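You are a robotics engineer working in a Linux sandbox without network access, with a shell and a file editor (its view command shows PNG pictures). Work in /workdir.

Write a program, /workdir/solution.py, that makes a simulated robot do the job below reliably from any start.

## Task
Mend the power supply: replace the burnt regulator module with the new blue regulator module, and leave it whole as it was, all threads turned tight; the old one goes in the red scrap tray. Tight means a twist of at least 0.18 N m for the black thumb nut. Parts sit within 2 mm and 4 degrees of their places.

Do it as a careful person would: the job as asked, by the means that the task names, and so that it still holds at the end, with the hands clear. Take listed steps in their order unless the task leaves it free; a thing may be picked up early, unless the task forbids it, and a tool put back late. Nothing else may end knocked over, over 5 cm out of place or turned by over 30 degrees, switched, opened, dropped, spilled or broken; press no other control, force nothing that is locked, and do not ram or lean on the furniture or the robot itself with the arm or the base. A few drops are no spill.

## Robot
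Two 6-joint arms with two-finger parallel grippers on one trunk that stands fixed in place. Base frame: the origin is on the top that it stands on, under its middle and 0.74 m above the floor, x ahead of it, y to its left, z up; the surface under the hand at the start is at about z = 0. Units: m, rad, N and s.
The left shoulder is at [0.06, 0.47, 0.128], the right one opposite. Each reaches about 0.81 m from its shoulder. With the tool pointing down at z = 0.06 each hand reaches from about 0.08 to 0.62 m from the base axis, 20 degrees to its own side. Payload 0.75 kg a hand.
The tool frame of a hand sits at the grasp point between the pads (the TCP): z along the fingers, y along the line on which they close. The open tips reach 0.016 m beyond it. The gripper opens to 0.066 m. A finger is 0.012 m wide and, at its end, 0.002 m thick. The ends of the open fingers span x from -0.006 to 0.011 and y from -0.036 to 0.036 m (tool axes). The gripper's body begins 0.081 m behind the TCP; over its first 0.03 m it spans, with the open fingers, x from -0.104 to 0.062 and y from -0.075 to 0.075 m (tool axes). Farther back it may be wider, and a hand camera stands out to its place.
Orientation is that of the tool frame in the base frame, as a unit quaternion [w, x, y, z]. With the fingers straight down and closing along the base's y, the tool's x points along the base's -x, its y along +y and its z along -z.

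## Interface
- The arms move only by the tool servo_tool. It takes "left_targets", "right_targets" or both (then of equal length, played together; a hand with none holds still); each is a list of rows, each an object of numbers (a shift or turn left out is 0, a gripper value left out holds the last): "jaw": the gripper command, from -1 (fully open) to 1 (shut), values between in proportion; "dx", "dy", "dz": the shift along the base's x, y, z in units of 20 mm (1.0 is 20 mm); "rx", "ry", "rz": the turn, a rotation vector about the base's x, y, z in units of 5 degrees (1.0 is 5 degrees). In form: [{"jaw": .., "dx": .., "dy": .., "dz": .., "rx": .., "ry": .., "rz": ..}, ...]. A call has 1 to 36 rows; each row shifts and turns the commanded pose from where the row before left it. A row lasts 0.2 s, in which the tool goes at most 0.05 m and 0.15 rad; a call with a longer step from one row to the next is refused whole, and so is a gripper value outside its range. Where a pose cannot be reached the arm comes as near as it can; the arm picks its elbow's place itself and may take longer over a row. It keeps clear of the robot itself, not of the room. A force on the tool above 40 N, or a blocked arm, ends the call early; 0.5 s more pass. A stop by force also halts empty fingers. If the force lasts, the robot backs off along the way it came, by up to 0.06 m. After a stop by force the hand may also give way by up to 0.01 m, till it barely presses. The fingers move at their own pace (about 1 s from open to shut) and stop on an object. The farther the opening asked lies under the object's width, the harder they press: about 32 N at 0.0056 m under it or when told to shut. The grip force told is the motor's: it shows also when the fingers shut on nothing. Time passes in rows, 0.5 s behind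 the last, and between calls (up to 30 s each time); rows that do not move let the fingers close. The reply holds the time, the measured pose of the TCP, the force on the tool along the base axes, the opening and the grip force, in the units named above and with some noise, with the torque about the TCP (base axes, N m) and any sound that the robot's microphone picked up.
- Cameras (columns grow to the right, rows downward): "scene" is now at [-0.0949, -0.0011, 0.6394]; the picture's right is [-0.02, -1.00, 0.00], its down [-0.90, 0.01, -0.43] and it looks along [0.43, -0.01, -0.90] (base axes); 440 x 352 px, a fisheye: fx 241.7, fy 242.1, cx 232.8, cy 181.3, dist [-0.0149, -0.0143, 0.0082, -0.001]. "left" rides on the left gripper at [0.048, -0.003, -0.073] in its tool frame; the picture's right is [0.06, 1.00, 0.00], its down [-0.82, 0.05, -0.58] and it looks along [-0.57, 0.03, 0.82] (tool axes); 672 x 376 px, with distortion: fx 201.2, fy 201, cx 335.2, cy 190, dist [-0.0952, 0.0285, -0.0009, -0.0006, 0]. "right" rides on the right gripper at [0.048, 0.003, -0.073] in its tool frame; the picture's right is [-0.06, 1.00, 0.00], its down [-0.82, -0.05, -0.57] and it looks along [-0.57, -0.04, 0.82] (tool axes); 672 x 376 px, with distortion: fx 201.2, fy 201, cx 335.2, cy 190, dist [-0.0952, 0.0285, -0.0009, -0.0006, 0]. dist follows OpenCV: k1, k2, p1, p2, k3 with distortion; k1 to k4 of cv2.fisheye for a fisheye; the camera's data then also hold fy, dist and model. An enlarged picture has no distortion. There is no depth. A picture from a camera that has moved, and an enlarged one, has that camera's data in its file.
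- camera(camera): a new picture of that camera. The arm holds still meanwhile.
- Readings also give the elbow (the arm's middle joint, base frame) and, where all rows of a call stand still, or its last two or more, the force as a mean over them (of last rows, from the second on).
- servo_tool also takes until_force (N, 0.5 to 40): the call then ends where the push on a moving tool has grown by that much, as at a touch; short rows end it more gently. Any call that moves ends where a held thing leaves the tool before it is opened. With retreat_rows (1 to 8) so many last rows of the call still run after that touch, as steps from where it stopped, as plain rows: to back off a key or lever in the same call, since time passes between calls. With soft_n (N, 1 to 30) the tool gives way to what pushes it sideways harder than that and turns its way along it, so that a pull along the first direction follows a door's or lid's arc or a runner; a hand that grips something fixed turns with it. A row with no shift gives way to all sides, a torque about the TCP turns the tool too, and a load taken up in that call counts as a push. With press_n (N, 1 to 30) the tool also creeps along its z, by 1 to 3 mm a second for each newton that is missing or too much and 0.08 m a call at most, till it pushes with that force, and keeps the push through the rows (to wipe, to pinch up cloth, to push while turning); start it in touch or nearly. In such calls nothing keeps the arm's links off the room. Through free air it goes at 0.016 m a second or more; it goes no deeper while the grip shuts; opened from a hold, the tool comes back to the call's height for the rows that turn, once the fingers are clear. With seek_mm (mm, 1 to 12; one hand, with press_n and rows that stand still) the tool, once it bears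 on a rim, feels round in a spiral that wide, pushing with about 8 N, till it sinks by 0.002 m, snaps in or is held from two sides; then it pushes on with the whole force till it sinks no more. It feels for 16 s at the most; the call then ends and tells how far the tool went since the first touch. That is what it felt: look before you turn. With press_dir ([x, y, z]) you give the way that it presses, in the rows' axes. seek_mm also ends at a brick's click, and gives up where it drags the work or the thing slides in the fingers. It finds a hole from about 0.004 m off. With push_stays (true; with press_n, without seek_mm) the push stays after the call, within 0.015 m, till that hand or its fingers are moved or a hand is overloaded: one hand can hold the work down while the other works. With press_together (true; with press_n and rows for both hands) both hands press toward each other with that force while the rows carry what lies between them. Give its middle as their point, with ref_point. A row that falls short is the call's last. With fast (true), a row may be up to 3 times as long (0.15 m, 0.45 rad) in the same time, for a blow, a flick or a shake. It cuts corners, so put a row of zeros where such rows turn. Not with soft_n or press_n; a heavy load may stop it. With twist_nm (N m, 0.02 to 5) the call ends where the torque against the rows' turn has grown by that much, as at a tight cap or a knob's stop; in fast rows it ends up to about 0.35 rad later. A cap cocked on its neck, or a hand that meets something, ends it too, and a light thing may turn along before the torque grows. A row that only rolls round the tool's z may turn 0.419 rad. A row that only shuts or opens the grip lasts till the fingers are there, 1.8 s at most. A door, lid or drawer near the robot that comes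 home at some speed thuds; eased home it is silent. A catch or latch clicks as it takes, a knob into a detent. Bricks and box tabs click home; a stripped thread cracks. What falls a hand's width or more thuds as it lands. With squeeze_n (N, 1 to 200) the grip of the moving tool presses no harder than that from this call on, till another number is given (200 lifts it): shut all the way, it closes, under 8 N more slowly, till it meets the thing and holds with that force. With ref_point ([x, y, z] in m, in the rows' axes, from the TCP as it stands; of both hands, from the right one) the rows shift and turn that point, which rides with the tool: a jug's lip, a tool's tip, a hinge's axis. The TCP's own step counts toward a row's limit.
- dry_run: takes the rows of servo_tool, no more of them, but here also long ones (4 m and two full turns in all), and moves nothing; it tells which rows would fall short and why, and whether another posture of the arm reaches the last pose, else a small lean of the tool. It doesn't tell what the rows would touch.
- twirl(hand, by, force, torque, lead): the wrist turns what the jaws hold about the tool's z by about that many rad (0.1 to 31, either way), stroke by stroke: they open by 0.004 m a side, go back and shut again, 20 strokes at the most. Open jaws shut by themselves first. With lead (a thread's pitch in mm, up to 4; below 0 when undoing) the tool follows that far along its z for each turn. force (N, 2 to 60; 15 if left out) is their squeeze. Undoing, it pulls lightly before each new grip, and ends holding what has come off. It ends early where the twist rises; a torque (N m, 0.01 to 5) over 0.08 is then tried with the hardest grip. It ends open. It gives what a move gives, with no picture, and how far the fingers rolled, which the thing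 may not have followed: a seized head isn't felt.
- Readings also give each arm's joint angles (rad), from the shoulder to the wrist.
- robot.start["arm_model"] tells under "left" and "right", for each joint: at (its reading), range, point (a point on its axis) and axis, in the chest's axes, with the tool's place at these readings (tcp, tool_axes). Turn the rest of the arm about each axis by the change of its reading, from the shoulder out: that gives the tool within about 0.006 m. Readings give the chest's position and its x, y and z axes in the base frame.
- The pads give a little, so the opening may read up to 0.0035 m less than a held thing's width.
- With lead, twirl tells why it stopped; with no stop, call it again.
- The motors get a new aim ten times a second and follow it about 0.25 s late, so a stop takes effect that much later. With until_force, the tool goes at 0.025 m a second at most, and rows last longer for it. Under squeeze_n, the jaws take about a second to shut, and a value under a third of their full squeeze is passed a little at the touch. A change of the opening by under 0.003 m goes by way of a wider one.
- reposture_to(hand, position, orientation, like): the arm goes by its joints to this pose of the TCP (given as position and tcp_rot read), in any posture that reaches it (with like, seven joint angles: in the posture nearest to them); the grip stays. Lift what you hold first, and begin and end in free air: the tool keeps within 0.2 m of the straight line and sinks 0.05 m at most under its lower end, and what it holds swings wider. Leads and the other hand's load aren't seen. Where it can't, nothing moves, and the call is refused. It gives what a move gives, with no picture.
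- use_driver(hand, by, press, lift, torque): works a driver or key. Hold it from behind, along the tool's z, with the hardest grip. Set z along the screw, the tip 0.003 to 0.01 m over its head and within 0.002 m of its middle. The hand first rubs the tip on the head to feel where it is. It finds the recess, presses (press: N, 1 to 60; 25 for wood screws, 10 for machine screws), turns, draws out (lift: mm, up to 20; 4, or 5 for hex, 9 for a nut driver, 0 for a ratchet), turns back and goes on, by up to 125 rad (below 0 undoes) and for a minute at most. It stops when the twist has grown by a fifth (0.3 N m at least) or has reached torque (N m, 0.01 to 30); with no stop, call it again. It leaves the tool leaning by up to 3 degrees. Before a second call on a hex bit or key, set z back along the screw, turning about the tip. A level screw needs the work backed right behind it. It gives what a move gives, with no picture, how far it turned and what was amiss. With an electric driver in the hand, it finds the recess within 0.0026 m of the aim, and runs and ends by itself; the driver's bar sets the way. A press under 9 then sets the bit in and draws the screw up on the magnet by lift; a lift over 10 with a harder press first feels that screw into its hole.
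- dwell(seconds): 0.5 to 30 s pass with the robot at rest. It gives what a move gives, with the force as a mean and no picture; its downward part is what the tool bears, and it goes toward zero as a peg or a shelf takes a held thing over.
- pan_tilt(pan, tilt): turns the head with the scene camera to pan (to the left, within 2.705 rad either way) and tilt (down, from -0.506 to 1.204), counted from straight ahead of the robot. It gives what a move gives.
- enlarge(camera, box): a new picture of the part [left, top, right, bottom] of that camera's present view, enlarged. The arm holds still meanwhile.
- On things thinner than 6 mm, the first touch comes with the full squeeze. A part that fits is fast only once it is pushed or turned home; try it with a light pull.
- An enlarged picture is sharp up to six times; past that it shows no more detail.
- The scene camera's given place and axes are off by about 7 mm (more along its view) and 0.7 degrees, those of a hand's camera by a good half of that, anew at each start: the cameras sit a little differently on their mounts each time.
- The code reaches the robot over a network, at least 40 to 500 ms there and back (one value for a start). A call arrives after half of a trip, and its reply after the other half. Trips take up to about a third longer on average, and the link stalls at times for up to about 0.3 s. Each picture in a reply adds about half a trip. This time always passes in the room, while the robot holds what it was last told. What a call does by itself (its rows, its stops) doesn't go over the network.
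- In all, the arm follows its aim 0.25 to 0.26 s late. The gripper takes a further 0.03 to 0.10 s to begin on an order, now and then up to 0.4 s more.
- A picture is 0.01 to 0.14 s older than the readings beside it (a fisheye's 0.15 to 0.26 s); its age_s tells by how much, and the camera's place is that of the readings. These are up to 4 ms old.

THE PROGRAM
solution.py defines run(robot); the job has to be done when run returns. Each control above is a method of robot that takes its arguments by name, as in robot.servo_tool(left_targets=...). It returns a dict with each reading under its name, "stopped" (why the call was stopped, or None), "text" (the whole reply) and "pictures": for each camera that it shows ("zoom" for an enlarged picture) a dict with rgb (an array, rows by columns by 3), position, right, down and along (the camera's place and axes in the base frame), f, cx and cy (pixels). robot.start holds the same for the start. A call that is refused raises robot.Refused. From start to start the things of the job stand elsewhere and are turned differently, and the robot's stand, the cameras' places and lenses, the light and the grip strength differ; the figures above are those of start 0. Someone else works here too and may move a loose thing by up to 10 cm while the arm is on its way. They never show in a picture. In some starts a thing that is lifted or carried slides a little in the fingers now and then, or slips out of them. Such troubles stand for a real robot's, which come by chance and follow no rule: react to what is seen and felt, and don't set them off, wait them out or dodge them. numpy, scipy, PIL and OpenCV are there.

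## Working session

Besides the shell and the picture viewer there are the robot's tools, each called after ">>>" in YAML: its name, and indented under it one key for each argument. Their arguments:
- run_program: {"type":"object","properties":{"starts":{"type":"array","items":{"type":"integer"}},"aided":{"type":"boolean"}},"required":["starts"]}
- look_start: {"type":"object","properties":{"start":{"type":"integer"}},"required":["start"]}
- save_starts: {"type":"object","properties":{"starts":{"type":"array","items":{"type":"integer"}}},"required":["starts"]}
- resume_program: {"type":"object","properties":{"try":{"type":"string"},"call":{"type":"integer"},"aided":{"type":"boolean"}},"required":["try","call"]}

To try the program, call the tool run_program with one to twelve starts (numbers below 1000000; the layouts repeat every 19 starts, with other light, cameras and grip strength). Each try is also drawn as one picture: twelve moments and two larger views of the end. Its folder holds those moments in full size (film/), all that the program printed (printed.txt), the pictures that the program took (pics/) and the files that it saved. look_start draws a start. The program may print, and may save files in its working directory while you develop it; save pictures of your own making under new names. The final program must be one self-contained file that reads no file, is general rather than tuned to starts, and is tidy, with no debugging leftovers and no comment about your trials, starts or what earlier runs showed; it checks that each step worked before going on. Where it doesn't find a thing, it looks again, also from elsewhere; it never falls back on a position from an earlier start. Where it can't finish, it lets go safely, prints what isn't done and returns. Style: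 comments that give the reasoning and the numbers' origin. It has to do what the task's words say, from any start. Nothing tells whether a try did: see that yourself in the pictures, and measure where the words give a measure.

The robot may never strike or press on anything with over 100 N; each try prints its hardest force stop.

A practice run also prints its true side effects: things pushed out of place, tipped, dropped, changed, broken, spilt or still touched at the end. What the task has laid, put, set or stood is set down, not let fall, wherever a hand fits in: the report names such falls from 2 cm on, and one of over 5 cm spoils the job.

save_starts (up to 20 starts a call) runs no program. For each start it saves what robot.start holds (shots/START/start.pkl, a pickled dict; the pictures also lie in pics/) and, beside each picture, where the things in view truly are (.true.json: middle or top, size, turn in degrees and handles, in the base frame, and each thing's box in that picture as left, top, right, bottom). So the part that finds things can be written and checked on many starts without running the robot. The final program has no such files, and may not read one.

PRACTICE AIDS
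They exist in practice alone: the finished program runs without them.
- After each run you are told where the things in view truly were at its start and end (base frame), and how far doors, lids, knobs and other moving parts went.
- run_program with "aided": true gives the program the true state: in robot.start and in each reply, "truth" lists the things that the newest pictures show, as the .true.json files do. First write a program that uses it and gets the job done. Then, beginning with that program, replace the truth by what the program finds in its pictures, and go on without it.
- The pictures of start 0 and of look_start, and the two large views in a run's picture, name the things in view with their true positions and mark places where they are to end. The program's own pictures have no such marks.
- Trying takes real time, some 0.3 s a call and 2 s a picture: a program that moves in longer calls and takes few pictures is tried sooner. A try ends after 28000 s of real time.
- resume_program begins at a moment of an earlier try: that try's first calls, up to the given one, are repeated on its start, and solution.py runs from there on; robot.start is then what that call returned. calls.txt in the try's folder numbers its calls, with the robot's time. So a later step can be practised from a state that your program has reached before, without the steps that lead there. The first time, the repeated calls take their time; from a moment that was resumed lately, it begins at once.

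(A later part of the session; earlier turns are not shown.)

```bash
cd /workdir && sed -n 230,440p src/f_hand.py; cat src/x_dbg.py src/x_run.py dev.py
```

```text
        fit.score = fit.share + likeness
        # True fits score 1.4 and more; other things taken for this one stay under 1.2.
        return fit if fit.matched > 25 and fit.share > 0.42 and fit.score > 1.2 else None

    def recognise(self, thing, view, guess):
        """The thing in a picture, at a guessed pose or within a few centimetres of it."""
        fits = [self.measure(thing, view, guess)]
        if not fits[0] or fits[0].share < 0.8:
            fits += [self.measure(thing, view, thing.polish(view, pose))
                     for _, pose in thing.guesses(view, place(guess, thing.solid.middle), 0.03, 1)]
        return best_of(fits)

    def candidates(self, thing):
        """Where the survey's pictures suggest that a thing lies, the likeliest first."""
        found = []
        for view in self.views:
            ray = view.rays(np.array(view.rgb.shape[1::-1]) * (0.5, 0.5 if view.tool is None else 0.3))
            found += thing.guesses(view, view.eye - ray * view.eye[2] / ray[2], 0.17, 2)
        taken = [place(other.pose, other.solid.middle) for other in self.things
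                 if other is not thing and other.solid is thing.solid and other.pose is not None]
        for score, pose in sorted(found, key=lambda pair: -pair[0]):
            middle = place(pose, thing.solid.middle)
            if score > 0.3 and all(norm(middle - other) > 1.5 * thing.radius for other in taken):
                log('candidate', thing.name, round(score, 2), middle / MM)  #D
                taken.append(middle)
                yield pose

    def inspect(self, thing, guess, looks):
        """Look at a place from up to so many sides, till the thing is recognised there."""
        for pose in self.vantages(place(guess, thing.solid.middle), 0.12 + 1.3 * thing.radius)[:looks]:
            self.travel(pose)
            self.open_wide()
            fit = self.recognise(thing, self.look_at(thing, guess, 0.02), guess)
            if fit:
                self.record(thing, fit.pose)
                return True
        return False

    def locate(self, thing):
        """Find a thing: where it last was, or else anywhere on the bench."""
        if thing.pose is not None and self.inspect(thing, thing.pose, 2):
            return
        for attempt in range(3):
            if thing.pose is not None or attempt or not self.views:
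                print(f"looking for {thing.name} again")
                self.forget(thing)
                self.survey()
            if any(self.inspect(thing, guess, 2) for guess in itertools.islice(self.candidates(thing), 4)):
                return
        raise Trouble(f"{thing.name} cannot be found")

    def with_parts(self, thing):
        """A thing and all that moves with it."""
        return [part for part in self.things if part.mount is not None] if thing.mount is not None else [thing]

    def forget(self, thing):
        for part in self.with_parts(thing):
            part.pose = None

    def record(self, thing, pose):
        """Note where a thing is."""
        if thing.symmetry == 2 and pose[:3, 0] @ thing.front < 0:
            pose = pose @ spin(z=np.pi)
        for part in self.with_parts(thing):
            part.pose = pose if part is thing else pose @ inverse(thing.mount) @ part.mount
            part.front = part.pose[:3, 0]
            self.bench.forget(part)
        check(self, thing)  #D

    def confirm(self, thing, within=6 * MM, margin=0.012):
        """Measure a thing anew from where the hand is now."""
        fit = self.measure(thing, self.look_at(thing, thing.pose, margin), thing.pose)
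        if not fit or norm(gap(thing.pose, fit.pose)[:3]) > within:
            raise Trouble(f"{thing.name} is not where it was")
        self.record(thing, fit.pose)

    # ---- taking and setting down

    def best_grip(self, thing, grips, pose=None, space=None):
        """The first of some grips that has ample room, or the roomiest that will do; None if none does."""
        pose, space = thing.pose if pose is None else pose, space or self.space(thing)
        best, most = None, 5 * MM
        for grip in grips:
            room = self.room_for(space, pose @ grip.pose, grip.opening)
            if room > most + (2 * MM if best else 0):
                best, most = grip, room
            if most > 0.012:
                break
        return best

    def reach_for(self, thing, grip, landmark=None):
        """Bring the open fingers round a thing, after a last look at it or at what it is mounted on."""
        self.arm.jaws(grip.opening)
        self.travel(thing.pose @ grip.pose @ shift(z=-BACK))
        self.confirm(landmark or thing)
        goal = thing.pose @ grip.pose
        self.line_up(goal, goal[:3, 2], 0.02)
        aim = goal
        for _ in range(3):  # friction in the shoulder may hold the hand up by a few millimetres
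            self.move(aim, 0.005, free=False)
            short = gap(self.arm.pose, goal)[2]
            log('at', mmdeg(gap(goal, self.arm.pose)))  #D
            if abs(short) < 1.5 * MM:
                break
            aim = shift(z=np.clip(short, -3 * MM, 3 * MM)) @ aim
        if norm(gap(goal, self.arm.pose)[:3]) > 5 * MM:
            raise Trouble(f"the fingers did not get round {thing.name}")

    def grasp(self, thing, grip):
        arm = self.arm
        arm.play(arm.relax())
        arm.jaws(0, squeeze_n=grip.squeeze)
        log('grasp', thing.name, arm.opening, arm.grip_force)  #D
        if abs(arm.opening + MM - grip.width) > 3 * MM:  # the pads give by about a millimetre
            arm.jaws(grip.opening)
            raise Trouble(f"the grip on {thing.name} failed")
        self.held, self.grip, self.in_hand = thing, grip, inverse(arm.pose) @ thing.pose
        self.empty_bias, self.views = arm.bias.copy(), []  # the survey's pictures are out of date now

    def take(self, thing, grip, height=0.025):
        self.reach_for(thing, grip)
        self.grasp(thing, grip)
        self.lift(height)

    def lift(self, height):
        self.held.mount = None
        self.move(shift(z=height) @ self.arm.pose, 0.005)

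    def check_hold(self):
        """The fingers close on nothing when a thing has slipped out."""
        thing = self.held
        if thing and self.arm.opening < self.grip.width - 6 * MM:
            self.held, self.arm.bias = None, self.empty_bias
            if thing.mount is None:
                thing.pose = None
            raise Trouble(f"{thing.name} slipped out of the fingers")

    def regard(self):
        """Measure how the held thing sits in the fingers now; it may have slid or swung between the pads."""
        thing, arm = self.held, self.arm
        view = self.look_at(thing, arm.pose @ self.in_hand, 8 * MM)

        def fit_from(x, z, swing):
            slide = shift(*PAD) @ shift(x * MM, 0, z * MM) @ spin(y=swing * DEG) @ shift(*-PAD)
            return self.measure(thing, view, view.tool @ slide @ self.in_hand,
                                (8 * MM, 2 * MM, 8 * MM, 3 * DEG, 10 * DEG, 3 * DEG), view.tool[:3, :3])

        fit = fit_from(0, 0, 0)
        if not fit or fit.share < 0.7 or norm(gap(thing.pose, fit.pose)[:3]) > 2.5 * MM:
            fit = best_of([fit] + [fit_from(*start) for start in itertools.product((0, -5, 5), (0, 6), (0, -12, 12))])
        if fit:
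            thing.pose, self.in_hand = fit.pose, inverse(view.tool) @ fit.pose
            log('in hand', thing.name, six(self.in_hand @ self.grip.pose))  #D
            check(self, thing)  #D
        return fit

    def tool_for(self, pose):
        """The tool's pose that puts the held thing at a pose."""
        return pose @ inverse(self.in_hand)

    def set_down(self, pose):
        """Carry the held thing to a pose on the bench, press it lightly onto that and let go."""
        self.travel(shift(z=0.025) @ self.tool_for(pose))
        self.regard()
        goal = self.tool_for(pose)
        self.line_up(goal, UPRIGHT, 0.01, 0.8 * MM)
        self.lower(goal)
        self.let_go(pose)

    def lower(self, goal):
        """Go down to a pose, leading the arm by up to 8 mm (about 8 N); returns the height left."""
        for lead in (2 * MM, 5 * MM, 8 * MM):
            self.move(shift(z=-lead) @ goal, 0.003, free=False)
            log('down', mmdeg(gap(goal, self.arm.pose)), self.arm.force)  #D
            if self.arm.pose[2, 3] < goal[2, 3] + 0.5 * MM:
                break
        return self.arm.pose[2, 3] - goal[2, 3]

    def insert(self, pose, height, push):
        """Put the held part into a close fit from a height (m) above, trying round about if it catches.

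        push(goal) lowers the tool and tells whether the part went in.
        """
        for x, y in ((0, 0), (0, 0), (0, 1.2), (0, -1.2), (1.5, 0), (-1.5, 0)):
            self.move(shift(z=height) @ self.tool_for(pose), 0.006)
            slide = self.regard() and self.in_hand @ self.grip.pose
            if slide is None or norm(place(slide, PAD) - PAD) > 7 * MM or norm(turn_vector(slide)) > 12 * DEG:
                raise Trouble(f"{self.held.name} sits badly in the fingers")
            goal = self.tool_for(pose @ shift(x * MM, y * MM))
            self.line_up(goal, UPRIGHT, height, 0.25 * MM)
            log('hover', mmdeg(gap(goal, self.arm.pose)))  #D
            if push(goal):
                return
            self.move(shift(z=height) @ self.arm.pose, 0.003, free=False)
        raise Trouble(f"{self.held.name} does not go into its place")

    def let_go(self, pose):
        arm, thing = self.arm, self.held
        self.held, thing.front = None, pose[:3, 0]
        self.record(thing, pose)
        arm.jaws(self.grip.opening)
        arm.bias = self.empty_bias
        self.move(arm.pose @ shift(z=-BACK), 0.006)

    def spots(self, space, radius, near):
        """Places on the bare mat with a radius of room, the best first: roomy and near a point."""
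        grid = np.array(list(itertools.product(np.arange(-0.04, 0.5, 0.02), np.arange(-0.1, 0.5, 0.02), [0])))
        room, reach = space.room(grid), norm(grid[:, :2] - self.shoulder[:2])
        cost = 0.3 * norm(grid[:, :2] - near[:2]) - np.minimum(room, radius + 0.05) + 0.5 * np.abs(reach - 0.38)
        return [grid[k] for k in np.argsort(cost) if room[k] > radius and 0.22 < reach[k] < 0.53]

import pickle, os, time
from PIL import Image
np.set_printoptions(precision=2, suppress=True, linewidth=170)
def truth(r,name): return [t for t in r['truth'] if t['name']==name and 'centre' in t]
def save(name,obj): pickle.dump(obj,open(name,'wb'))
def load(name): return pickle.load(open(name,'rb'))
def six(T): return np.r_[T[:3,3]/MM,turn_vector(T)/DEG]
def mmdeg(g): return np.r_[g[:3]/MM,g[3:]/DEG]
def said(r): return [l for l in r['text'].split('\n') if not l.startswith(('left_','right_','chest','head','t:','left joints','right joints'))]
def show(a,tag='',goal=None):
    print(tag,'t',a.reply['t'],'p',a.pose[:3,3]/MM,'' if goal is None else 'err %s'%mmdeg(gap(goal,a.pose)),'F',a.force,'M',a.torque,'w',a.opening,a.grip_force,a.reply['stopped'] or '',said(a.reply) or '')
def draw(view,T,E,scale=1,col=(0,255,0),im=None):
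    if im is None: im=cv2.resize(view.rgb,None,fx=scale,fy=scale,interpolation=cv2.INTER_CUBIC)
    for u in view.project(place(T,E[:,:3])):
        if np.abs(u).max()<5000: cv2.circle(im,tuple(int(round(x)) for x in ((u+.5)*scale-.5)*16),12,col,-1,cv2.LINE_AA,4)
    return im
def keep(a,name,**extra):
    save(name,dict(arm={k:v for k,v in a.__dict__.items() if k not in('robot','chain','reply')},chain=a.chain.__dict__,**extra))
def restore(robot,name,side='left'):
    d=load(name); a=Arm.__new__(Arm); a.__dict__.update(d['arm']); a.robot=robot
    a.chain=Chain.__new__(Chain); a.chain.__dict__.update(d['chain'])
    if robot: 
        a.reply=robot.start
        if side+'_position' in robot.start: a.note(robot.start)
    return a,d
def vd(v): return dict(v.__dict__)
def dv(d):
    v=View.__new__(View); v.__dict__.update(d); return v

# ---- debugging harness
ROBOT=None; COUNT=[0]; TRUTH={}; NAMES={'the chassis':'power supply chassis','the cover':'power supply cover','the scrap tray':'red scrap tray','the new module':'blue regulator module','the burnt module':'burnt regulator module','a thumb nut':'black thumb nut'}
class Spy:
    def __init__(s,r,n=0): s.r=r; s.start=r.start; s.Refused=r.Refused; s.n=n; s.t=0
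    def __getattr__(s,k):
        f=getattr(s.r,k)
        def g(**kw):
            out=f(**kw); s.n+=1; s.t=out.get('t',s.t)
            if out.get('truth'): TRUTH['now']=out['truth']
            h=[l for l in said(out) if l.startswith('heard')]
            if h or out.get('stopped'): log('!!',k,h,out.get('stopped'))
            return out
        return g
def log(*a):
    print('[%d]'%(ROBOT.n if ROBOT else 0),*[round(float(x),4) if isinstance(x,(float,np.floating)) else x for x in a],file=LOG,flush=True)
def dump(name,**kw): save('%s%d.pkl'%(name,ROBOT.n),kw)
def sketch(view,thing,pose,others,E=None):
    if not ROBOT: return
    im=draw(view,pose,thing.solid.edges(view,pose,others) if E is None else E,col=(255,0,0)); k=0
    while os.path.exists('f%04d_%d.jpg'%(ROBOT.n,k)): k+=1
    Image.fromarray(im).save('f%04d_%d.jpg'%(ROBOT.n,k),quality=88)
    if not k: save('v%04d.pkl'%ROBOT.n,dict(view=vd(view),name=thing.name,pose=pose,others=[p for _,p in others]))
def check(job,thing):
    c=place(thing.pose,thing.solid.middle); T=[t for t in TRUTH.get('now',[]) if t['name']==NAMES[thing.name] and 'centre' in t]
    if T: t=min(T,key=lambda t:norm(c-t['centre'])); log('   truth',thing.name,c/MM,'off',(c-t['centre'])/MM,'yaw',round(t['yaw'],1))
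def pack(job):
    ix=lambda t:None if t is None else job.things.index(t)
    d={k:v for k,v in job.__dict__.items() if k not in('robot','arm','things','chassis','cover','tray','new','old','nuts','bench','head','views','held','grip')}
    return dict(d=d,things=[{k:v for k,v in t.__dict__.items() if k in('pose','mount','front')} for t in job.things],heights=job.bench and job.bench.heights,head=job.head and vd(job.head),views=[vd(v) for v in job.views],held=ix(job.held),grip=job.grip and job.grip.__dict__,n=ROBOT.n,
      arm={k:v for k,v in job.arm.__dict__.items() if k not in('robot','chain','reply')},start=job.start0)
def unpack(robot,f):
    p=load(f); live=robot.start; robot.start=p['start']; job=Job(robot); job.__dict__.update(p['d']); job.arm.__dict__.update(p['arm'])
    for t,x in zip(job.things,p['things']): t.__dict__.update(x)
    if p['heights'] is not None: job.bench=Bench.__new__(Bench); job.bench.heights=p['heights']
    job.head=p['head'] and dv(p['head']); job.views=[dv(v) for v in p['views']]; job.held=None if p['held'] is None else job.things[p['held']]
    if p['grip']: job.grip=Grip.__new__(Grip); job.grip.__dict__.update(p['grip'])
    robot.n=p['n']
    if 'left_position' in live: job.arm.note(live)
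    return job
import sys, traceback
LOG=sys.stdout
def run(robot):
    global ROBOT,LOG
    LOG=open('log.txt','w'); ROBOT=robot=Spy(robot); first=0
    if 'left' in robot.start['pictures'] and 'right' in robot.start['pictures'] and robot.start.get('t',1)==0: job=Job(robot); job.start0={k:v for k,v in robot.start.items() if k!='truth'}
    else: job=unpack(robot,RESUME); first=int(RESUME[-6:-4])
    for k,(name,step) in list(enumerate(job.steps()))[first:LAST]:
        save('state%02d.pkl'%k,pack(job)); log('=====',k,name,robot.t,'cpu',time.process_time())
        try:
            if not job.perform(step): raise Trouble('gave up')
        except Exception as e:
            log(traceback.format_exc()); print('FAILED',k,name,robot.n,repr(e)); return
    save('state%02d.pkl'%(k+1),pack(job)); log('===== end',robot.t,'cpu',time.process_time())
PERFORM=lambda job,step: step()
import glob
for f in sorted(glob.glob('/workdir/src/[a-w]_*.py'))+['/workdir/src/x_dbg.py','/workdir/src/x_run.py']: exec(compile(open(f).read(),f,'exec'))
def grid(ims,out='m',cols=3,scale=1):
    h=max(i.shape[0] for i in ims);w=max(i.shape[1] for i in ims);rows=(len(ims)+cols-1)//cols
    W=np.zeros((h*rows,w*cols,3),np.uint8)
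    for j,i in enumerate(ims):
        if i.ndim==2: i=np.dstack([i]*3)
        W[j//cols*h:j//cols*h+i.shape[0],j%cols*w:j%cols*w+i.shape[1]]=i
    if scale!=1: W=cv2.resize(W,None,fx=scale,fy=scale,interpolation=cv2.INTER_AREA if scale<1 else cv2.INTER_CUBIC)
    Image.fromarray(W).save('/workdir/v/'+out+'.png')
def gam(im,g=.55): return (255*(im/255.)**g).astype(np.uint8)
def tri(V,pts,F=np.eye(4),cols=3,w=672,h=378):
    "triangulate montage pixel coordinates; result in frame F (mm) and ray misses"
    A=np.zeros((3,3));b=np.zeros(3);R=[]
    for x,y in pts:
        v=V[int(y//h)*cols+int(x//w)]; r=unit(v.pose[:3,:3]@np.r_[(np.array([x%w,y%h])-v.centre)/v.f,1]); P=np.eye(3)-np.outer(r,r); A+=P;b+=P@v.eye;R.append((P,v.eye))
    p=np.linalg.solve(A,b); return place(inverse(F),p)/MM, round(max(norm(P@(p-e)) for P,e in R)/MM,2)
def dimfit(make,dims,views,pose,fixed=(),reaches=(2,1.5,1,.6,.4,.4),nuis=(.3*MM,.1*DEG)):
    "fit a Solid's dimensions (dict, mm), its pose and small per-view corrections"
    names=[k for k in dims if k not in fixed]; n=len(names); P=[np.eye(4)]*len(views); X=np.zeros((len(views),6)); d0=dict(dims)
    for reach in reaches:
        S=make(**dims); G=[(make(**{**dims,k:dims[k]+1e-3}).samples[:,:3]-S.samples[:,:3])/1e-3 for k in names]
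        idx={tuple(np.round(s,9)):i for i,s in enumerate(S.samples)}
        N=n+6+6*len(views); H=np.zeros((N,N)); b=np.zeros(N); tot=m=0
        for j,v in enumerate(views):
            T=pose@nudge(X[j]); E=S.edges(v,T)
            if not len(E): continue
            I=[idx[tuple(np.round(e[:6],9))] for e in E]
            span=max(2.5,reach*MM*v.f/norm(T[:3,3]-v.eye)); im=cv2.GaussianBlur(tone(v.rgb),(0,0),max(.7,span/10))
            px,ac,wh,st=find_steps(v,im,moved(T,E),span); w=st/(1+(wh/(span/2))**2)**2; k=np.arange(len(E)),w.argmax(1); miss,w=wh[k],w[k]
            loc=(place(T,E[:,:3])-v.eye)@v.pose[:3,:3]; sl=v.f/loc[:,2:]*np.c_[ac,-(ac*loc[:,:2]).sum(1)/loc[:,2]]@v.pose[:3,:3].T@T[:3,:3]
            J=np.zeros((len(E),N)); J[:,:n]=np.array([(sl*g[I]).sum(1) for g in G]).T; J6=np.c_[sl,np.cross(E[:,:3],sl)]; J[:,n:n+6]=J6; J[:,n+6+6*j:n+12+6*j]=J6
            H+=J.T@(J*w[:,None]); b+=J.T@(w*miss); tot+=len(E); m+=((abs(miss)<1.5)&(w>.1)).sum()
        pr=np.r_[np.full(n,1/2**2),[1/.005**2]*3,[1/.05**2]*3,np.tile([1/nuis[0]**2]*3+[1/nuis[1]**2]*3,len(views))]*4
        b[n+6:]-=pr[n+6:]*X.ravel(); x=np.linalg.solve(H+np.diag(pr),b)
        dims={**dims,**{k:dims[k]+x[i] for i,k in enumerate(names)}}; pose=pose@nudge(x[n:n+6]); X+=x[n+6:].reshape(-1,6)
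    sd=np.sqrt(np.diag(np.linalg.inv(H+np.diag(pr))))
    print(m,tot,six(pose)); print(', '.join('%s=%.1f%s'%(k,dims[k],'?' if sd[i]>.3 else '') for i,k in enumerate(names)))
    return dims,pose,[pose@nudge(x) for x in X]
def colours(S,views,poses):
    out={}
    for v,T in zip(views,poses):
        u=np.mgrid[4:668:5,4:374:5].reshape(2,-1).T; r=unit(np.c_[(u-v.centre)/v.f,np.ones(len(u))]@v.pose[:3,:3].T); d,c=S.cast(T,v.eye,r)
        ok=~behind_fingers(v,v.eye+r*.2)
        for k,p in zip(np.round(c[ok]).astype(int),v.rgb[u[ok,1],u[ok,0]]): out.setdefault(tuple(map(int,k)),[]).append(p)
    for k,p in sorted(out.items(),key=lambda a:-len(a[1]))[:26]: print(k,len(p),np.median(p,0))
class Fake:
    start={}; n=0
def job_at(f):
    import glob
    return unpack(Fake(),glob.glob(f)[0])
def mapimg(job,extra=(),scale=4):
    h=np.clip(job.bench.heights/.12,0,1); im=np.dstack([(255*(1-h)).astype(np.uint8)]*3); im=cv2.resize(im,None,fx=scale,fy=scale,interpolation=0)
    px=lambda P:(((P-Bench.CORNER)[:,1::-1]/Bench.CELL+.5)*scale).astype(np.int32)
    for t in job.things:
        if t.pose is not None: cv2.polylines(im,[cv2.convexHull(px(place(t.pose,t.solid.corners)))],True,(255,0,0))
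    for P,c in extra:
        for u in px(P): cv2.circle(im,tuple(map(int,u)),1,c,-1)
    return im[::-1,::-1].copy()
def view_from(job,png,opening):
    import json,glob
    png=glob.glob(png)[0]; d=json.load(open(png[:-3]+'json')); d['rgb']=np.array(Image.open(png).convert('RGB')); a=job.arm
    tool=camera_pose(d)@inverse(a.told_mount); z=a.zero; a.zero=z*0; q=a.posture(tool,-1); a.zero=z; T=a.chain.pose(q+z)
    return View(d,T@a.mount,T,q,opening)
```

```bash
cd /workdir && sed -n 1,330p src/g_job.py
```

```text
# ---------------------------------------------------------------- the job

def grips_round(point, closing, zero, angles, width):
    """Grips along one line, pointing at angles (degrees) round it, with the camera on either side."""
    closing = np.array(closing, float)
    return [Grip(point, side * closing, turn(closing * angle * DEG) @ zero, width) for angle in angles for side in (1, -1)]


ALL_ROUND = np.arange(-180, 180, 7.5)
MODULE_GRIPS = (grips_round((-2, 0, 23), (0, 0, 1), (0, 1, 0), ALL_ROUND, 46)  # from the tab's end to the top
                + grips_round((0, 10.5, 30.5), (0, 0, 1), (0, -1, 0), np.arange(-55, 56, 5), 31)  # the heat sink alone
                + grips_round((0, 0, 30), (1, 0, 0), (0, 1, 0), ALL_ROUND, 38)  # across the board
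                + grips_round((0, 5.1, 36), (0, 1, 0), (0, 0, -1), ALL_ROUND, 20.4))  # from the chip to the fins
# Between the transformer and the stud there is room only for fingers on the chip and the fins.
PULL_GRIPS = grips_round((0, 5.1, 35), (0, 1, 0), (0, 0, -1), (0, -15), 20.4)
# A module that lies on its side can be taken so at a slant, which the socket allows too.
# At 37 degrees the camera clears the mat by about 13 mm.
PLUG_GRIP = Grip((0, 5.1, 37), (0, -1, 0), (np.sin(37 * DEG), 0, -np.cos(37 * DEG)), 20.4)
COVER_GRIPS = grips_round((0, 0, 87), (0, 1, 0), (0, 0, -1), (0, -15, 15, -30, 30), 14.4)
TRANSFORMER_GRIPS = grips_round((-23, 26, 44), (1, 0, 0), (0, 0, -1), (0,), 46.5)
# The nut lies on the tool's axis, the fingertips 4 mm above its underside.
NUT_GRIP = Grip((0, 0, 10.5), (0, 1, 0), (0, 0, -1), 24.4, 25, PAD * (0, 0, 1))
# To take a twist it must lie on the middle of the pads, or they roll off it.
WRENCH_GRIP = Grip((0, 0, 10.5), (0, 1, 0), (0, 0, -1), 24.4)
STROKE = 2.85  # the last joint turns 3.05 rad either way
THREAD = 6 * MM  # how far a nut rises till it is free: about seven strokes
TIGHT = 0.3  # N m: well over the 0.18 asked for, and well under the 0.5 at which the fingers slip


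def steep(grips, pose):
    """Those grips that come from at least 33 degrees above the bench, the steepest first."""
    slopes = [(pose @ grip.pose)[2, 2] for grip in grips]
    return [grips[k] for k in np.argsort(np.round(slopes, 2), kind="stable") if slopes[k] < -np.sin(33 * DEG)]


class Job(Worker):

    def __init__(self, robot):
        self.chassis = Thing("the chassis", CHASSIS)
        self.cover = Thing("the cover", COVER, symmetry=2)
        self.tray = Thing("the scrap tray", TRAY, symmetry=2)
        self.new = Thing("the new module", NEW_MODULE, MODULE_DOWNS)
        self.old = Thing("the burnt module", OLD_MODULE, MODULE_DOWNS)
        self.nuts = [Thing("a thumb nut", NUT, symmetry=30) for _ in STUDS]
        super().__init__(robot, [self.chassis, self.cover, self.tray, self.new, self.old, *self.nuts])
        self.chassis.mount = self.cover.mount = np.eye(4)
        self.old.mount = SEAT
        for nut, stud in zip(self.nuts, STUDS):
            nut.mount = stud @ shift(z=COVER_TOP)
        self.home = self.seen = None  # where the supply is to end, and where it was last seen

    @property
    def supply(self):
        """The part by which the supply is recognised."""
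        return self.chassis if self.cover.mount is None else self.cover

    def record(self, thing, pose):
        """A jump of the supply is someone else's doing, so it is not to be undone."""
        super().record(thing, pose)
        if thing.mount is not None:
            now = self.chassis.pose
            if self.home is None or norm(gap(self.seen, now)[:2]) > 0.025:
                self.home = now if self.home is None else now @ inverse(self.seen) @ self.home
            self.seen = now

    # ---- getting ready

    def prepare(self):
        """The supply and the new module lie on the left, so the right arm is put aside."""
        right = Arm(self.robot, "right")
        right.anchor()
        right.follow(right.swing(right.posture(standing(0.28, -0.42, 0, 0.27) @ DOWN)))
        self.arm.anchor()
        supply = self.calibrate()
        self.survey()
        # Till the cover is off, the socket is taken to be at the far end.
        self.cover.front = supply[:3, 3] - self.shoulder
        self.record(self.cover, supply)
        self.locate(self.tray)
        self.locate(self.new)

    def spot_supply(self):
        """The supply's pose as the head sees it, with the hand out of its view."""
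        self.swing_to(standing(0.32, 0.4, 0, 0.27) @ DOWN)
        for pan, tilt in ((0.35, 1.1), (0.5, 1.0)):
            self.arm.note(self.robot.pan_tilt(pan=pan, tilt=tilt))
            self.arm.play([STILL] * 2)
            self.head = self.head_view()
            for _, guess in self.cover.guesses(self.head, np.array([0.28, 0.14]), 0.22, 5):
                fit = find_cover(self.head_view(place(guess, rectangle(-0.1, 0.1, -0.08, 0.08, COVER_TOP))), guess)
                if fit:
                    return standing(*fit.pose[:2, 3], heading(fit.pose))
        raise Trouble("the power supply cannot be found")

    def calibrate(self):
        """Find the errors of the arm's readings by looking at the cover's vents from many sides."""
        arm, supply = self.arm, self.spot_supply()
        arm.sightings, fingers = [], False
        for yaw, roll, lean in ((0, 0, -0.2), (0, 0.4, -0.2), (0, -0.4, -0.2), (0, 0, -0.6), (1.3, 0, -0.1), (-1.3, 0, -0.1),
                                (2.4, 0, -0.4), (0, 0, 0.15)):
            above = standing(*supply[:2, 3], self.outward(supply[:3, 3]), COVER_TOP)
            if not self.swing_to(above @ spin(roll, lean) @ spin(z=yaw) @ DOWN @ shift(0.005, 0, -0.1)):
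                continue
            if not fingers:
                fingers = arm.sight_fingers()
                arm.calibrate()
            view = arm.look(place(supply, VENTS[:, :3]), 0.03 if len(arm.sightings) < 3 else 0.01)
            fit = find_cover(view, supply)
            log('cal', fingers, fit and (fit.matched, fit.expected, mmdeg(gap(supply, fit.pose))))  #D
            if fit:
                arm.sight(fit, "supply")
                supply = arm.calibrate()["supply"]
        log('zero', arm.zero / DEG, 'mount', six(inverse(arm.told_mount) @ arm.mount), np.abs(arm.misfit).max())  #D
        if not fingers or len(arm.sightings) < 6 or np.abs(arm.misfit).max() > 7:
            raise Trouble("the hand's camera could not be calibrated")
        return supply

    # ---- putting the supply where the hand can work on it

    def workable(self, space, pose):
        """Whether the hand can get at both nuts and at the socket of a supply that stands at a pose."""
        tools = [self.upright(place(pose @ stud, (0, 0, 0.13)), roll) for stud in STUDS for roll in (-2.5, -1, 1, 2.5)]
        return (all(self.room_for(space, tool, NUT_GRIP.opening, 0) > 0.02 for tool in tools) and
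                all(self.room_for(space, pose @ spin(z=off) @ SEAT @ PLUG_GRIP.pose, PLUG_GRIP.opening) > 0.011
                    for off in (-4 * DEG, 4 * DEG)))

    def can_slide(self, space, end):
        """Whether the supply meets nothing on its way to a pose."""
        rooms = [space.room(place(between(self.chassis.pose, end, part), hull(CHASSIS))).min() for part in np.linspace(0, 1, 9)]
        return min(rooms) >= min(0.012, rooms[0])

    def align_supply(self):
        """Draw the supply nearer or turn it, as little as will do."""
        for _ in range(4):
            self.locate(self.supply)
            space, start = self.space(*self.with_parts(self.chassis)), self.chassis.pose
            if self.workable(space, start):
                return
            moves = itertools.product(np.arange(0, 0.13, 0.015), (0, -0.8, 0.8), np.arange(-180, 180, 6) * DEG)
            for distance, way, angle in sorted(moves, key=lambda move: move[0] + 0.1 * abs(move[2]) + MM * abs(move[1])):
                step = turn((0, 0, self.outward(start[:3, 3]) + way)) @ (-distance, 0, 0)
                # The supply slides only roughly to its aim, so that lies a little farther on.
                aim = shift(*step + 5 * MM * unit(step)) @ start @ spin(z=angle + 4 * DEG * np.sign(angle))
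                if (self.workable(space, shift(*step) @ start @ spin(z=angle)) and self.workable(space, aim)
                        and self.can_slide(space, aim)):
                    self.slide_supply(aim)
                    break
            else:
                break
        raise Trouble("the supply cannot be brought within the hand's reach")

    def slide_supply(self, end):
        """Slide the supply on the mat, by its handle or, when it is open, by its transformer."""
        supply, start = self.supply, self.chassis.pose
        space = self.space(*self.with_parts(supply))
        grips = COVER_GRIPS[:2] if supply is self.cover else TRANSFORMER_GRIPS
        for part, grip in itertools.product((1, 0.5, 0.25), self.nearest_first(grips, start)):
            poses = [between(start, end, part * k / 4) for k in range(5)]
            if all(self.room_for(space, pose @ grip.pose, grip.opening) > 0.01 for pose in poses):
                break
        else:
            raise Trouble("the supply cannot be taken hold of")
        log('slide', mmdeg(gap(start, end)), part)  #D
        self.reach_for(supply, grip)
        self.grasp(supply, grip)
        lead = np.zeros(6)  # how far the soft arm must be ahead of the supply to move it
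        for _ in range(12):
            self.regard()
            left = gap(supply.pose, poses[-1])
            log('sliding', mmdeg(left), mmdeg(lead), self.arm.force, self.arm.opening)  #D
            if norm(left[:2]) < 4 * MM and abs(left[5]) < 3 * DEG:
                break
            step = 0.8 * left / max(1, norm(left[:2]) / 0.015, abs(left[5]) / (12 * DEG))
            tool = self.arm.pose
            aim = shift(*lead[:2] + step[:2], 4 * MM) @ frame(tool[:3, 3], turn((0, 0, step[5])) @ tool[:3, :3])
            aim[2, 3] = (start @ grip.pose)[2, 3] + 4 * MM  # a light pull upwards eases the friction
            self.move(aim, 0.003, free=False)
            lead = np.clip(gap(self.arm.pose, aim), -0.015, 0.015)
        reached = standing(*supply.pose[:2, 3], heading(supply.pose))
        self.move(reached @ grip.pose, 0.003, free=False)
        self.seen = reached
        self.let_go(reached)

    def restore_supply(self):
        """Put the supply back where it stood, unless it is nearly there."""
        for _ in range(4):
            self.locate(self.cover)
            now = self.chassis.pose
            home = self.home if self.home[:3, 0] @ now[:3, 0] > 0 else self.home @ spin(z=np.pi)
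            left = gap(now, home)
            log('from home', mmdeg(left))  #D
            if norm(left[:2]) < 0.02 and abs(left[5]) < 15 * DEG:
                return
            if not self.can_slide(self.space(*self.with_parts(self.cover)), home):
                break
            self.slide_supply(home)
        if norm(left[:2]) > 0.045 or abs(left[5]) > 27 * DEG:
            raise Trouble("the supply does not go back to its place")

    def nearest_first(self, grips, pose):
        """Steep grips first, and of these the one that turns the wrist the least."""
        out = turn((0, 0, self.outward(pose[:3, 3])))[:, 0]
        return sorted(grips, key=lambda grip: round((pose @ grip.pose)[2, 2], 2) + 0.004 * (pose @ grip.pose)[:3, 0] @ out)

    # ---- the new module: from lying anyhow to lying on its side

    def side_poses(self, space, near, count=30):
        """Poses on its side from which the new module can be taken for plugging in."""
        rest = self.new.rests[MODULE_DOWNS.index(ON_SIDE)]
        pointing = np.arctan2(*(rest @ PLUG_GRIP.pose)[1::-1, 2])
        poses, tried = [], []
        for spot in self.spots(space, 0.05, near):
            if len(poses) < count and all(norm(spot - other) > 0.05 for other in tried):
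                tried.append(spot)
                for off in np.array([35, 60, 85, -35, -60, -85]) * DEG:
                    pose = standing(*spot[:2], self.outward(spot) + off - pointing) @ rest
                    if (self.out_of_the_way(self.new, pose) and all(
                            self.room_for(space, pose @ spin(x=slip) @ PLUG_GRIP.pose, PLUG_GRIP.opening) > 0.01
                            for slip in (-4 * DEG, 4 * DEG))):
                        poses.append(pose)
        return poses

    def transfer(self, space, grips, start, ends):
        """A grip and one of some poses such that the hand has room at both ends, or None."""
        rooms = {grip: self.room_for(space, start @ grip.pose, grip.opening) for grip in steep(grips, start)
                 if any(steep([grip], end) for end in ends[:1])}
        for need, end in itertools.product((0.011, 0.007), ends):
            for grip in sorted(rooms, key=lambda grip: max((start @ grip.pose)[2, 2], (end @ grip.pose)[2, 2])):
                if rooms[grip] > need and self.room_for(space, end @ grip.pose, grip.opening) > need:
                    return grip, end
        return None

    def turn_new_module(self):
        """Lay the new module on its side; where it lies cramped, it is first moved into the open."""
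        module = self.new
        if self.held:
            self.lay_aside()
        for _ in range(5):
            self.locate(module)
            space = self.space(module)
            if module.lies(ON_SIDE) and self.best_grip(module, [PLUG_GRIP], space=space):
                return
            sides = self.side_poses(space, module.pose[:3, 3])
            move = self.transfer(space, MODULE_GRIPS, module.pose, sides)
            spots = self.spots(space, 0.07, module.pose[:3, 3])[:40:8]
            for spot, rest, yaw in itertools.product(spots, module.rests[:2], np.arange(8) * np.pi / 4):
                if move:
                    break
                stage = standing(*spot[:2], self.outward(spot) + yaw) @ rest
                if self.transfer(space, MODULE_GRIPS, stage, sides[:10]):
                    move = self.transfer(space, MODULE_GRIPS, module.pose, [stage])
            if not move:
                raise Trouble("there is no room to turn the new module")
            log('move', MODULE_GRIPS.index(move[0]), move[0].width, (module.pose @ move[0].pose)[:3, 2], (move[1] @ move[0].pose)[:3, 2], move[1][:3, 3])  #D
            self.take(module, move[0])
            self.set_down(move[1])
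        raise Trouble("the new module does not stay on its side")

    # ---- laying parts aside

    def out_of_the_way(self, thing, pose):
        """Whether a part at a pose leaves room for the slanted hand to take and plug the new module."""
        if self.new.mount is not None:
            return True
        ends = [self.chassis.pose @ SEAT] + [self.new.pose] * (thing is not self.new and self.new.pose is not None)
        points = np.vstack([place(inverse(pose) @ end @ PLUG_GRIP.pose @ shift(z=-back), hand_points(PLUG_GRIP.opening))
                            for end in ends for back in (0, BACK)])
        corners = thing.solid.corners
        return not ((points > corners.min(0) - 0.025) & (points < corners.max(0) + 0.025)).all(1).any()

    def spot_aside(self, thing, grip, margin):
        """An upright pose on the mat for a part, with a margin (m) of bare mat round it."""
        space, points = self.space(thing), hull(thing.solid)
        for spot in self.spots(space, points[:, 1].max() + margin, thing.pose[:3, 3]):
            for yaw in np.array([0, 30, -30, 60, -60, 90, -90]) * DEG:
                pose = standing(*spot[:2], heading(thing.pose) + yaw) @ thing.rests[0]
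                if (space.room(place(pose, points)).min() > margin and self.out_of_the_way(thing, pose)
                        and self.room_for(space, pose @ grip.pose, grip.opening) > 0.0075):
                    return pose
        raise Trouble(f"there is no room to lay {thing.name} aside")

    def resting_pose(self, floors):
        """The best way to put the held module down on one of some floors: as low as the hand's slant allows."""
        module, space, found = self.held, self.space(), []
        along, closing = (inverse(self.in_hand)[:3, k] for k in (2, 1))
        for floor, lean, yaw in itertools.product(floors, (0, 25, -25, 45, -45), np.arange(8) * np.pi / 4):
            pose = floor @ spin(z=yaw) @ module.resting(turn(closing * lean * DEG) @ along)
            tool = self.tool_for(pose)
            room = self.room_for(space, tool, self.grip.opening)
            if room > 0.004:
                strain = norm(self.arm.posture(tool) - self.arm.posture(self.middle))
                height = place(pose, module.solid.middle)[2] + 0.1 * abs(lean) * MM * (abs(along[2]) < 0.9)
                found.append((min(room, 0.011) - 0.0005 * strain - 0.5 * height + 0.00005 * abs(lean), pose))
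        if not found:
            raise Trouble(f"there is no room to put {module.name} down")
        return max(found, key=lambda pair: pair[0])[1]

    def lay_aside(self):
        """Set what the hand holds down on the mat."""
        thing = self.held
        self.regard()
        if thing is self.cover:
            pose = self.spot_aside(thing, self.grip, 0.02)
        elif thing in self.nuts:
            pose = self.spun(self.spot_aside(thing, NUT_GRIP, 0.035), 0)
        else:
            pose = self.resting_pose([frame(spot) for spot in self.spots(self.space(), 0.06, thing.pose[:3, 3])[:20:5]])
        self.set_down(pose)

    # ---- opening the supply

    def spun(self, pose, roll):
        """A nut's pose, taken to be turned so that gripping it puts the last joint at an angle."""
        return standing(*pose[:2, 3], heading(self.upright(pose[:3, 3], roll) @ inverse(NUT_GRIP.pose)), pose[2, 3])

    def reach_for_nut(self, nut, roll, grip):
        self.locate(self.cover)
        nut.mount = inverse(self.cover.pose) @ self.spun(nut.pose, roll)
        self.record(self.cover, self.cover.pose)
        self.reach_for(nut, grip, self.cover)

    def regrip_nut(self, nut, roll, grip=NUT_GRIP):
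        """Open the fingers round a nut on its stud, roll them to an angle and centre them on it anew.

        Returns how high the nut stands over the cover.
        """
        arm, self.held = self.arm, None
        arm.jaws(grip.opening - 3 * MM)
```

```bash
cd /workdir && sed -n 330,622p src/g_job.py
```

```text
        arm.jaws(grip.opening - 3 * MM)
        if not arm.anchored:
            arm.anchor()
        arm.roll_to(roll)
        view = self.look_at(nut, nut.pose, 8 * MM)
        leeway = (0.01, 0.01, 0.005, 0.005, 0.005, 0.001)
        fit = self.measure(nut, view, nut.pose, leeway) or best_of(
            self.measure(nut, view, shift(x, y) @ nut.pose, leeway) for x, y in itertools.product((-5 * MM, 0, 5 * MM), repeat=2))
        if not fit:
            raise Trouble("a thumb nut is not where it was")
        nut.pose, nut.mount[2, 3] = self.spun(fit.pose, roll), (inverse(self.cover.pose) @ fit.pose)[2, 3]
        log('nut', nut.mount[2, 3] / MM - 73, mmdeg(gap(nut.pose @ grip.pose, arm.pose)))  #D
        # The soft arm wanders by 2 mm as it rolls, which does no harm.
        if norm(gap(nut.pose @ grip.pose, arm.pose)[:3]) > 2.5 * MM:
            arm.trim(nut.pose @ grip.pose, (0, 0, 0), 1.5 * MM, 1)
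            log('    trimmed', mmdeg(gap(nut.pose @ grip.pose, arm.pose)))  #D
        return nut.mount[2, 3] - COVER_TOP

    def undo_nut(self, nut):
        arm, cover = self.arm, self.cover
        if nut.mount is not None:
            self.reach_for_nut(nut, 1.0, WRENCH_GRIP)
            self.grasp(nut, WRENCH_GRIP)
            arm.roll_to(0.2, 0.1)
            for stroke in range(14):
                rise = self.regrip_nut(nut, STROKE)
                self.grasp(nut, NUT_GRIP)
                arm.roll_to(-STROKE)
                if stroke >= 8 and rise > THREAD / 2:
                    break
            self.move(shift(z=0.025) @ arm.pose, 0.005, free=False)
            fit = self.measure(cover, self.look_at(cover, cover.pose), cover.pose)
            if not fit or norm(gap(cover.pose, fit.pose)[3:5]) > 2.5 * DEG:  # it has lifted the supply's end
                raise Trouble("a thumb nut is still on its stud")
            nut.mount = None
            self.record(cover, fit.pose)
        if self.held:
            self.lay_aside()
        self.locate(nut)

    def lift_cover(self):
        cover, chassis = self.cover, self.chassis
        if cover.mount is not None:
            self.locate(cover)
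            grip = self.best_grip(cover, self.nearest_first(COVER_GRIPS, cover.pose), space=self.space(*self.with_parts(cover)))
            if not grip:
                raise Trouble("the cover's handle is out of reach")
            self.spot_aside(cover, grip, 0.02)
            self.take(cover, grip, 0.03)
            self.move(shift(z=0.07) @ self.arm.pose)
        if self.held:
            self.lay_aside()
        self.locate(cover)
        # The cover looks alike from both ends; only the open chassis tells which end has the socket.
        front = chassis.front
        self.locate(chassis)
        if chassis.front @ front < 0:
            cover.pose, cover.front = cover.pose @ spin(z=np.pi), -cover.front

    # ---- changing the modules

    def scrap_old_module(self):
        old, arm = self.old, self.arm
        if not self.held:
            self.locate(self.tray)
            if old.mount is not None:
                self.locate(self.chassis)
                grip = self.best_grip(old, self.nearest_first(PULL_GRIPS, old.pose), space=self.space(old, self.chassis))
            elif self.scrapped():
                return
            else:
                self.locate(old)
                grip = self.best_grip(old, steep(MODULE_GRIPS, old.pose))
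            if not grip:
                raise Trouble("the burnt module is out of reach")
            self.reach_for(old, grip, self.chassis if old.mount is not None else old)
            self.grasp(old, grip)
            start = arm.pose
            self.move(shift(z=0.03) @ start, 0.002, free=False)  # the socket lets go at about 8 N
            if gap(start, arm.pose)[2] < 0.015:
                raise Trouble("the burnt module sticks in its socket")
            self.lift(0.02)
        else:
            self.locate(self.tray)
        self.regard()
        pose = self.resting_pose([self.tray.pose @ shift(z=TRAY_FLOOR)])
        self.travel(shift(z=0.04) @ self.tool_for(pose))
        before = self.tray.pose
        self.confirm(self.tray, 0.01)
        self.set_down(self.tray.pose @ inverse(before) @ pose)
        old.pose = None  # it settles as it likes
        if not self.scrapped():
            raise Trouble("the burnt module does not lie in the tray")

    def scrapped(self):
        """Whether something as dark and as large as the burnt module lies within the red tray."""
        self.locate(self.tray)
        view = self.look_at(self.tray, self.tray.pose)
        flat = tone(view.flatten(self.tray.pose @ shift(z=0.02), (0.045, 0.037), MM))
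        redness = flat[..., 0] - flat[..., 1]
        other = cv2.morphologyEx((redness < 0.4 * np.percentile(redness, 75)).astype(np.uint8), cv2.MORPH_OPEN, np.ones((7, 7), np.uint8))
        log('in tray', other.sum(), np.percentile(redness, [5, 25, 75]), [a.mean() - c for a, c in zip(np.nonzero(other), (37, 45))])  #D
        return 400 < other.sum() < 3000  # square millimetres; the module's faces have 700 to 1750

    def plug_new_module(self):
        new, arm, chassis = self.new, self.arm, self.chassis
        if self.held:
            self.locate(chassis)
        elif new.mount is not None:
            self.locate(chassis)
            self.reach_for(new, PLUG_GRIP, chassis)
            self.grasp(new, PLUG_GRIP)
            self.lift(0.03)
        else:
            self.align_supply()
            self.turn_new_module()
            self.take(new, PLUG_GRIP)
        self.regard()
        for height in (0.035, 0.015):
            (self.travel if height > 0.02 else self.move)(self.tool_for(chassis.pose @ shift(z=height) @ SEAT))
            self.regard()
            self.confirm(chassis, margin=0)

        def push(goal):
            for lead in np.arange(-6, 22, 3) * MM:  # the contacts snap home at about 12 N
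                self.move(shift(z=-lead) @ goal, 0.002, free=False)
                log('plug', round(lead / MM), mmdeg(gap(goal, arm.pose)), arm.force)  #D
                height = gap(goal, arm.pose)[2]
                if arm.snapped or lead > 6 * MM and height > 6 * MM:  # or it stands on the socket's rim
                    break
            return arm.snapped or height < MM

        self.insert(chassis.pose @ SEAT, 0.013, push)
        self.move(shift(z=-3 * MM) @ arm.pose, 0.003, free=False)  # ease the push before the fingers open
        new.mount = SEAT
        self.let_go(chassis.pose @ SEAT)
        self.confirm(chassis, 0.01, 0)
        view = self.look_at(new, new.pose)
        fit = best_of(self.measure(new, view, shift(z=up) @ new.pose, (3 * MM, 3 * MM, 5 * MM, DEG, DEG, DEG)) for up in (0, 5 * MM))
        log('seated', fit and six(inverse(new.pose) @ fit.pose))  #D
        if not fit or gap(new.pose, fit.pose)[2] > 2.5 * MM:
            raise Trouble("the new module is not home in its socket")

    # ---- closing the supply

    def put_cover_on(self):
        cover, chassis = self.cover, self.chassis
        if cover.mount is None:
            if not self.held:
                self.locate(chassis)
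                self.locate(cover)
                space = self.space(cover, *self.with_parts(chassis))
                grip = self.best_grip(cover, [
                    grip for grip in self.nearest_first(COVER_GRIPS, chassis.pose)
                    if min(self.room_for(space, shift(z=up) @ chassis.pose @ grip.pose, grip.opening, 0) for up in (0, 0.09)) > 0.01
                ], space=space)
                if not grip:
                    raise Trouble("the cover's handle is out of reach")
                self.take(cover, grip, 0.04)
            self.regard()
            self.locate(chassis)  # from beside it: the cover hides what lies below
            self.travel(shift(z=0.09) @ self.tool_for(chassis.pose))
            self.regard()
            # On the studs' tips it would stand 14 mm high, on one of them 7 mm.
            self.insert(chassis.pose, 0.022, lambda goal: self.lower(goal) < 3.5 * MM)
            cover.mount = np.eye(4)
            self.let_go(chassis.pose)
        self.locate(cover)
        log('cover on', six(cover.pose))  #D
        if abs(cover.pose[2, 3]) > 3.5 * MM or cover.pose[2, 2] < np.cos(2.5 * DEG):
            cover.mount = None
            raise Trouble("the cover does not sit on the chassis")

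    def start_nut(self, nut, stud):
        """Put a nut over its stud and give it a first turn."""
        cover = self.cover
        if self.held:
            self.locate(cover)
        else:
            self.locate(nut)
            space = self.space(nut)
            nut.pose = max((self.spun(nut.pose, roll) for roll in (0, -0.8, 0.8, -1.6, 1.6)),
                           key=lambda pose: min(self.room_for(space, pose @ NUT_GRIP.pose, NUT_GRIP.opening), 0.0085))
            self.take(nut, NUT_GRIP)
        self.regard()

        def seat():
            return self.spun(cover.pose @ stud @ shift(z=COVER_TOP + THREAD - MM), 0.15 - STROKE)

        self.travel(shift(z=0.025) @ self.tool_for(seat()))
        self.confirm(cover)
        # On the stud's tip it would stand 5 mm higher.
        self.insert(seat(), 0.011, lambda goal: self.lower(goal) < 2.5 * MM)
        nut.pose = seat()
        nut.mount = inverse(cover.pose) @ nut.pose
        self.arm.roll_to(STROKE, 0.16, twist_nm=0.1)

    def fasten_nut(self, nut, stud):
        if nut.mount is None:
            self.start_nut(nut, stud)
        else:
            self.reach_for_nut(nut, 0, NUT_GRIP)
        for _ in range(14):
            rise = self.regrip_nut(nut, -STROKE)
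            self.grasp(nut, NUT_GRIP)
            # A stop by twist swings the wrist back a little, so it only tells that the nut is down.
            if self.arm.roll_to(STROKE, 0.16, twist_nm=0.1) and rise < THREAD / 2 and self.tighten(nut):
                self.locate(self.cover)
                return
        self.let_go(nut.pose)
        self.undo_nut(nut)
        raise Trouble("a thumb nut does not run down its stud")

    def tighten(self, nut):
        """Turn a nut in small steps till the twist, less the wrist's own friction, is enough."""
        arm = self.arm

        def step():
            arm.play(arm.roll_rows(0.05) + [STILL] * 2)
            log('twist', arm.twist, arm.opening)  #D
            return arm.twist

        self.regrip_nut(nut, -0.8, WRENCH_GRIP)
        friction = np.median([step() for _ in range(5)])
        self.grasp(nut, WRENCH_GRIP)
        # The twist grows by 0.04 N m a step, so two readings in a row rule out noise.
        twists = [step()]
        while len(twists) < 30:
            twists.append(step())
            if np.mean(twists[-2:]) - friction > TIGHT - 0.02:
                print(f"a thumb nut is tightened to {twists[-1] - friction:.2f} N m")
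                self.held = None
                arm.jaws(WRENCH_GRIP.opening)
                self.move(shift(z=BACK) @ arm.pose, 0.006)
                return True
        return False

    # ---- the order of work, and what to do when a step fails

    def steps(self):
        (far, near), (far_stud, near_stud) = self.nuts, STUDS
        return [("get ready", self.prepare),
                ("bring the supply within reach", self.align_supply),
                ("turn the new module on its side", self.turn_new_module),
                ("undo the first nut", lambda: self.undo_nut(far)),
                ("undo the second nut", lambda: self.undo_nut(near)),
                ("lift the cover off", self.lift_cover),
                ("put the burnt module in the scrap tray", self.scrap_old_module),
                ("plug the new module in", self.plug_new_module),
                ("put the cover on", self.put_cover_on),
                ("fasten the first nut", lambda: self.fasten_nut(far, far_stud)),
                ("fasten the second nut", lambda: self.fasten_nut(near, near_stud)),
                ("put the supply back in its place", self.restore_supply),
                ("take the hand clear", lambda: self.travel(self.middle))]

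    def recover(self, keep_hold):
        """Get the hand free after a trouble. A loose part may stay in it for another try."""
        arm, thing = self.arm, self.held
        if not arm.anchored:
            arm.anchor()
        if thing and thing.mount is not None:
            pose = frame(self.chassis.pose[:3, 3], turn((0, 0, heading(self.chassis.pose)))) @ thing.mount
            self.move(shift(z=min(0, self.tool_for(pose)[2, 3] - arm.pose[2, 3])) @ arm.pose, 0.003, free=False)
            self.let_go(pose)
        elif thing and not keep_hold:
            self.lay_aside()

    def perform(self, step):
        """Do a step, trying it up to six times; returns whether it was done."""
        for attempt in range(7):
            try:
                if attempt:
                    self.recover(keep_hold=attempt % 2 == 1)
                if attempt < 6:
                    step()
                    return True
            except (Trouble, self.robot.Refused) as trouble:
                print(f"trouble: {trouble}")
                log('TROUBLE', trouble, traceback.format_exc().count('File'), [l.strip()[-30:] for l in traceback.format_exc().split('\n') if 'File' in l][1:])  #D
                if not isinstance(trouble, Trouble):
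                    self.arm.forget_command()
        return False


def run(robot):
    job = Job(robot)
    steps = job.steps()
    for done, (_, step) in enumerate(steps):
        if not job.perform(step):
            job.perform(steps[-1][1])
            print("Not done: " + "; ".join(name for name, _ in steps[done:-1]))
            return
    print("The power supply is mended.")
```

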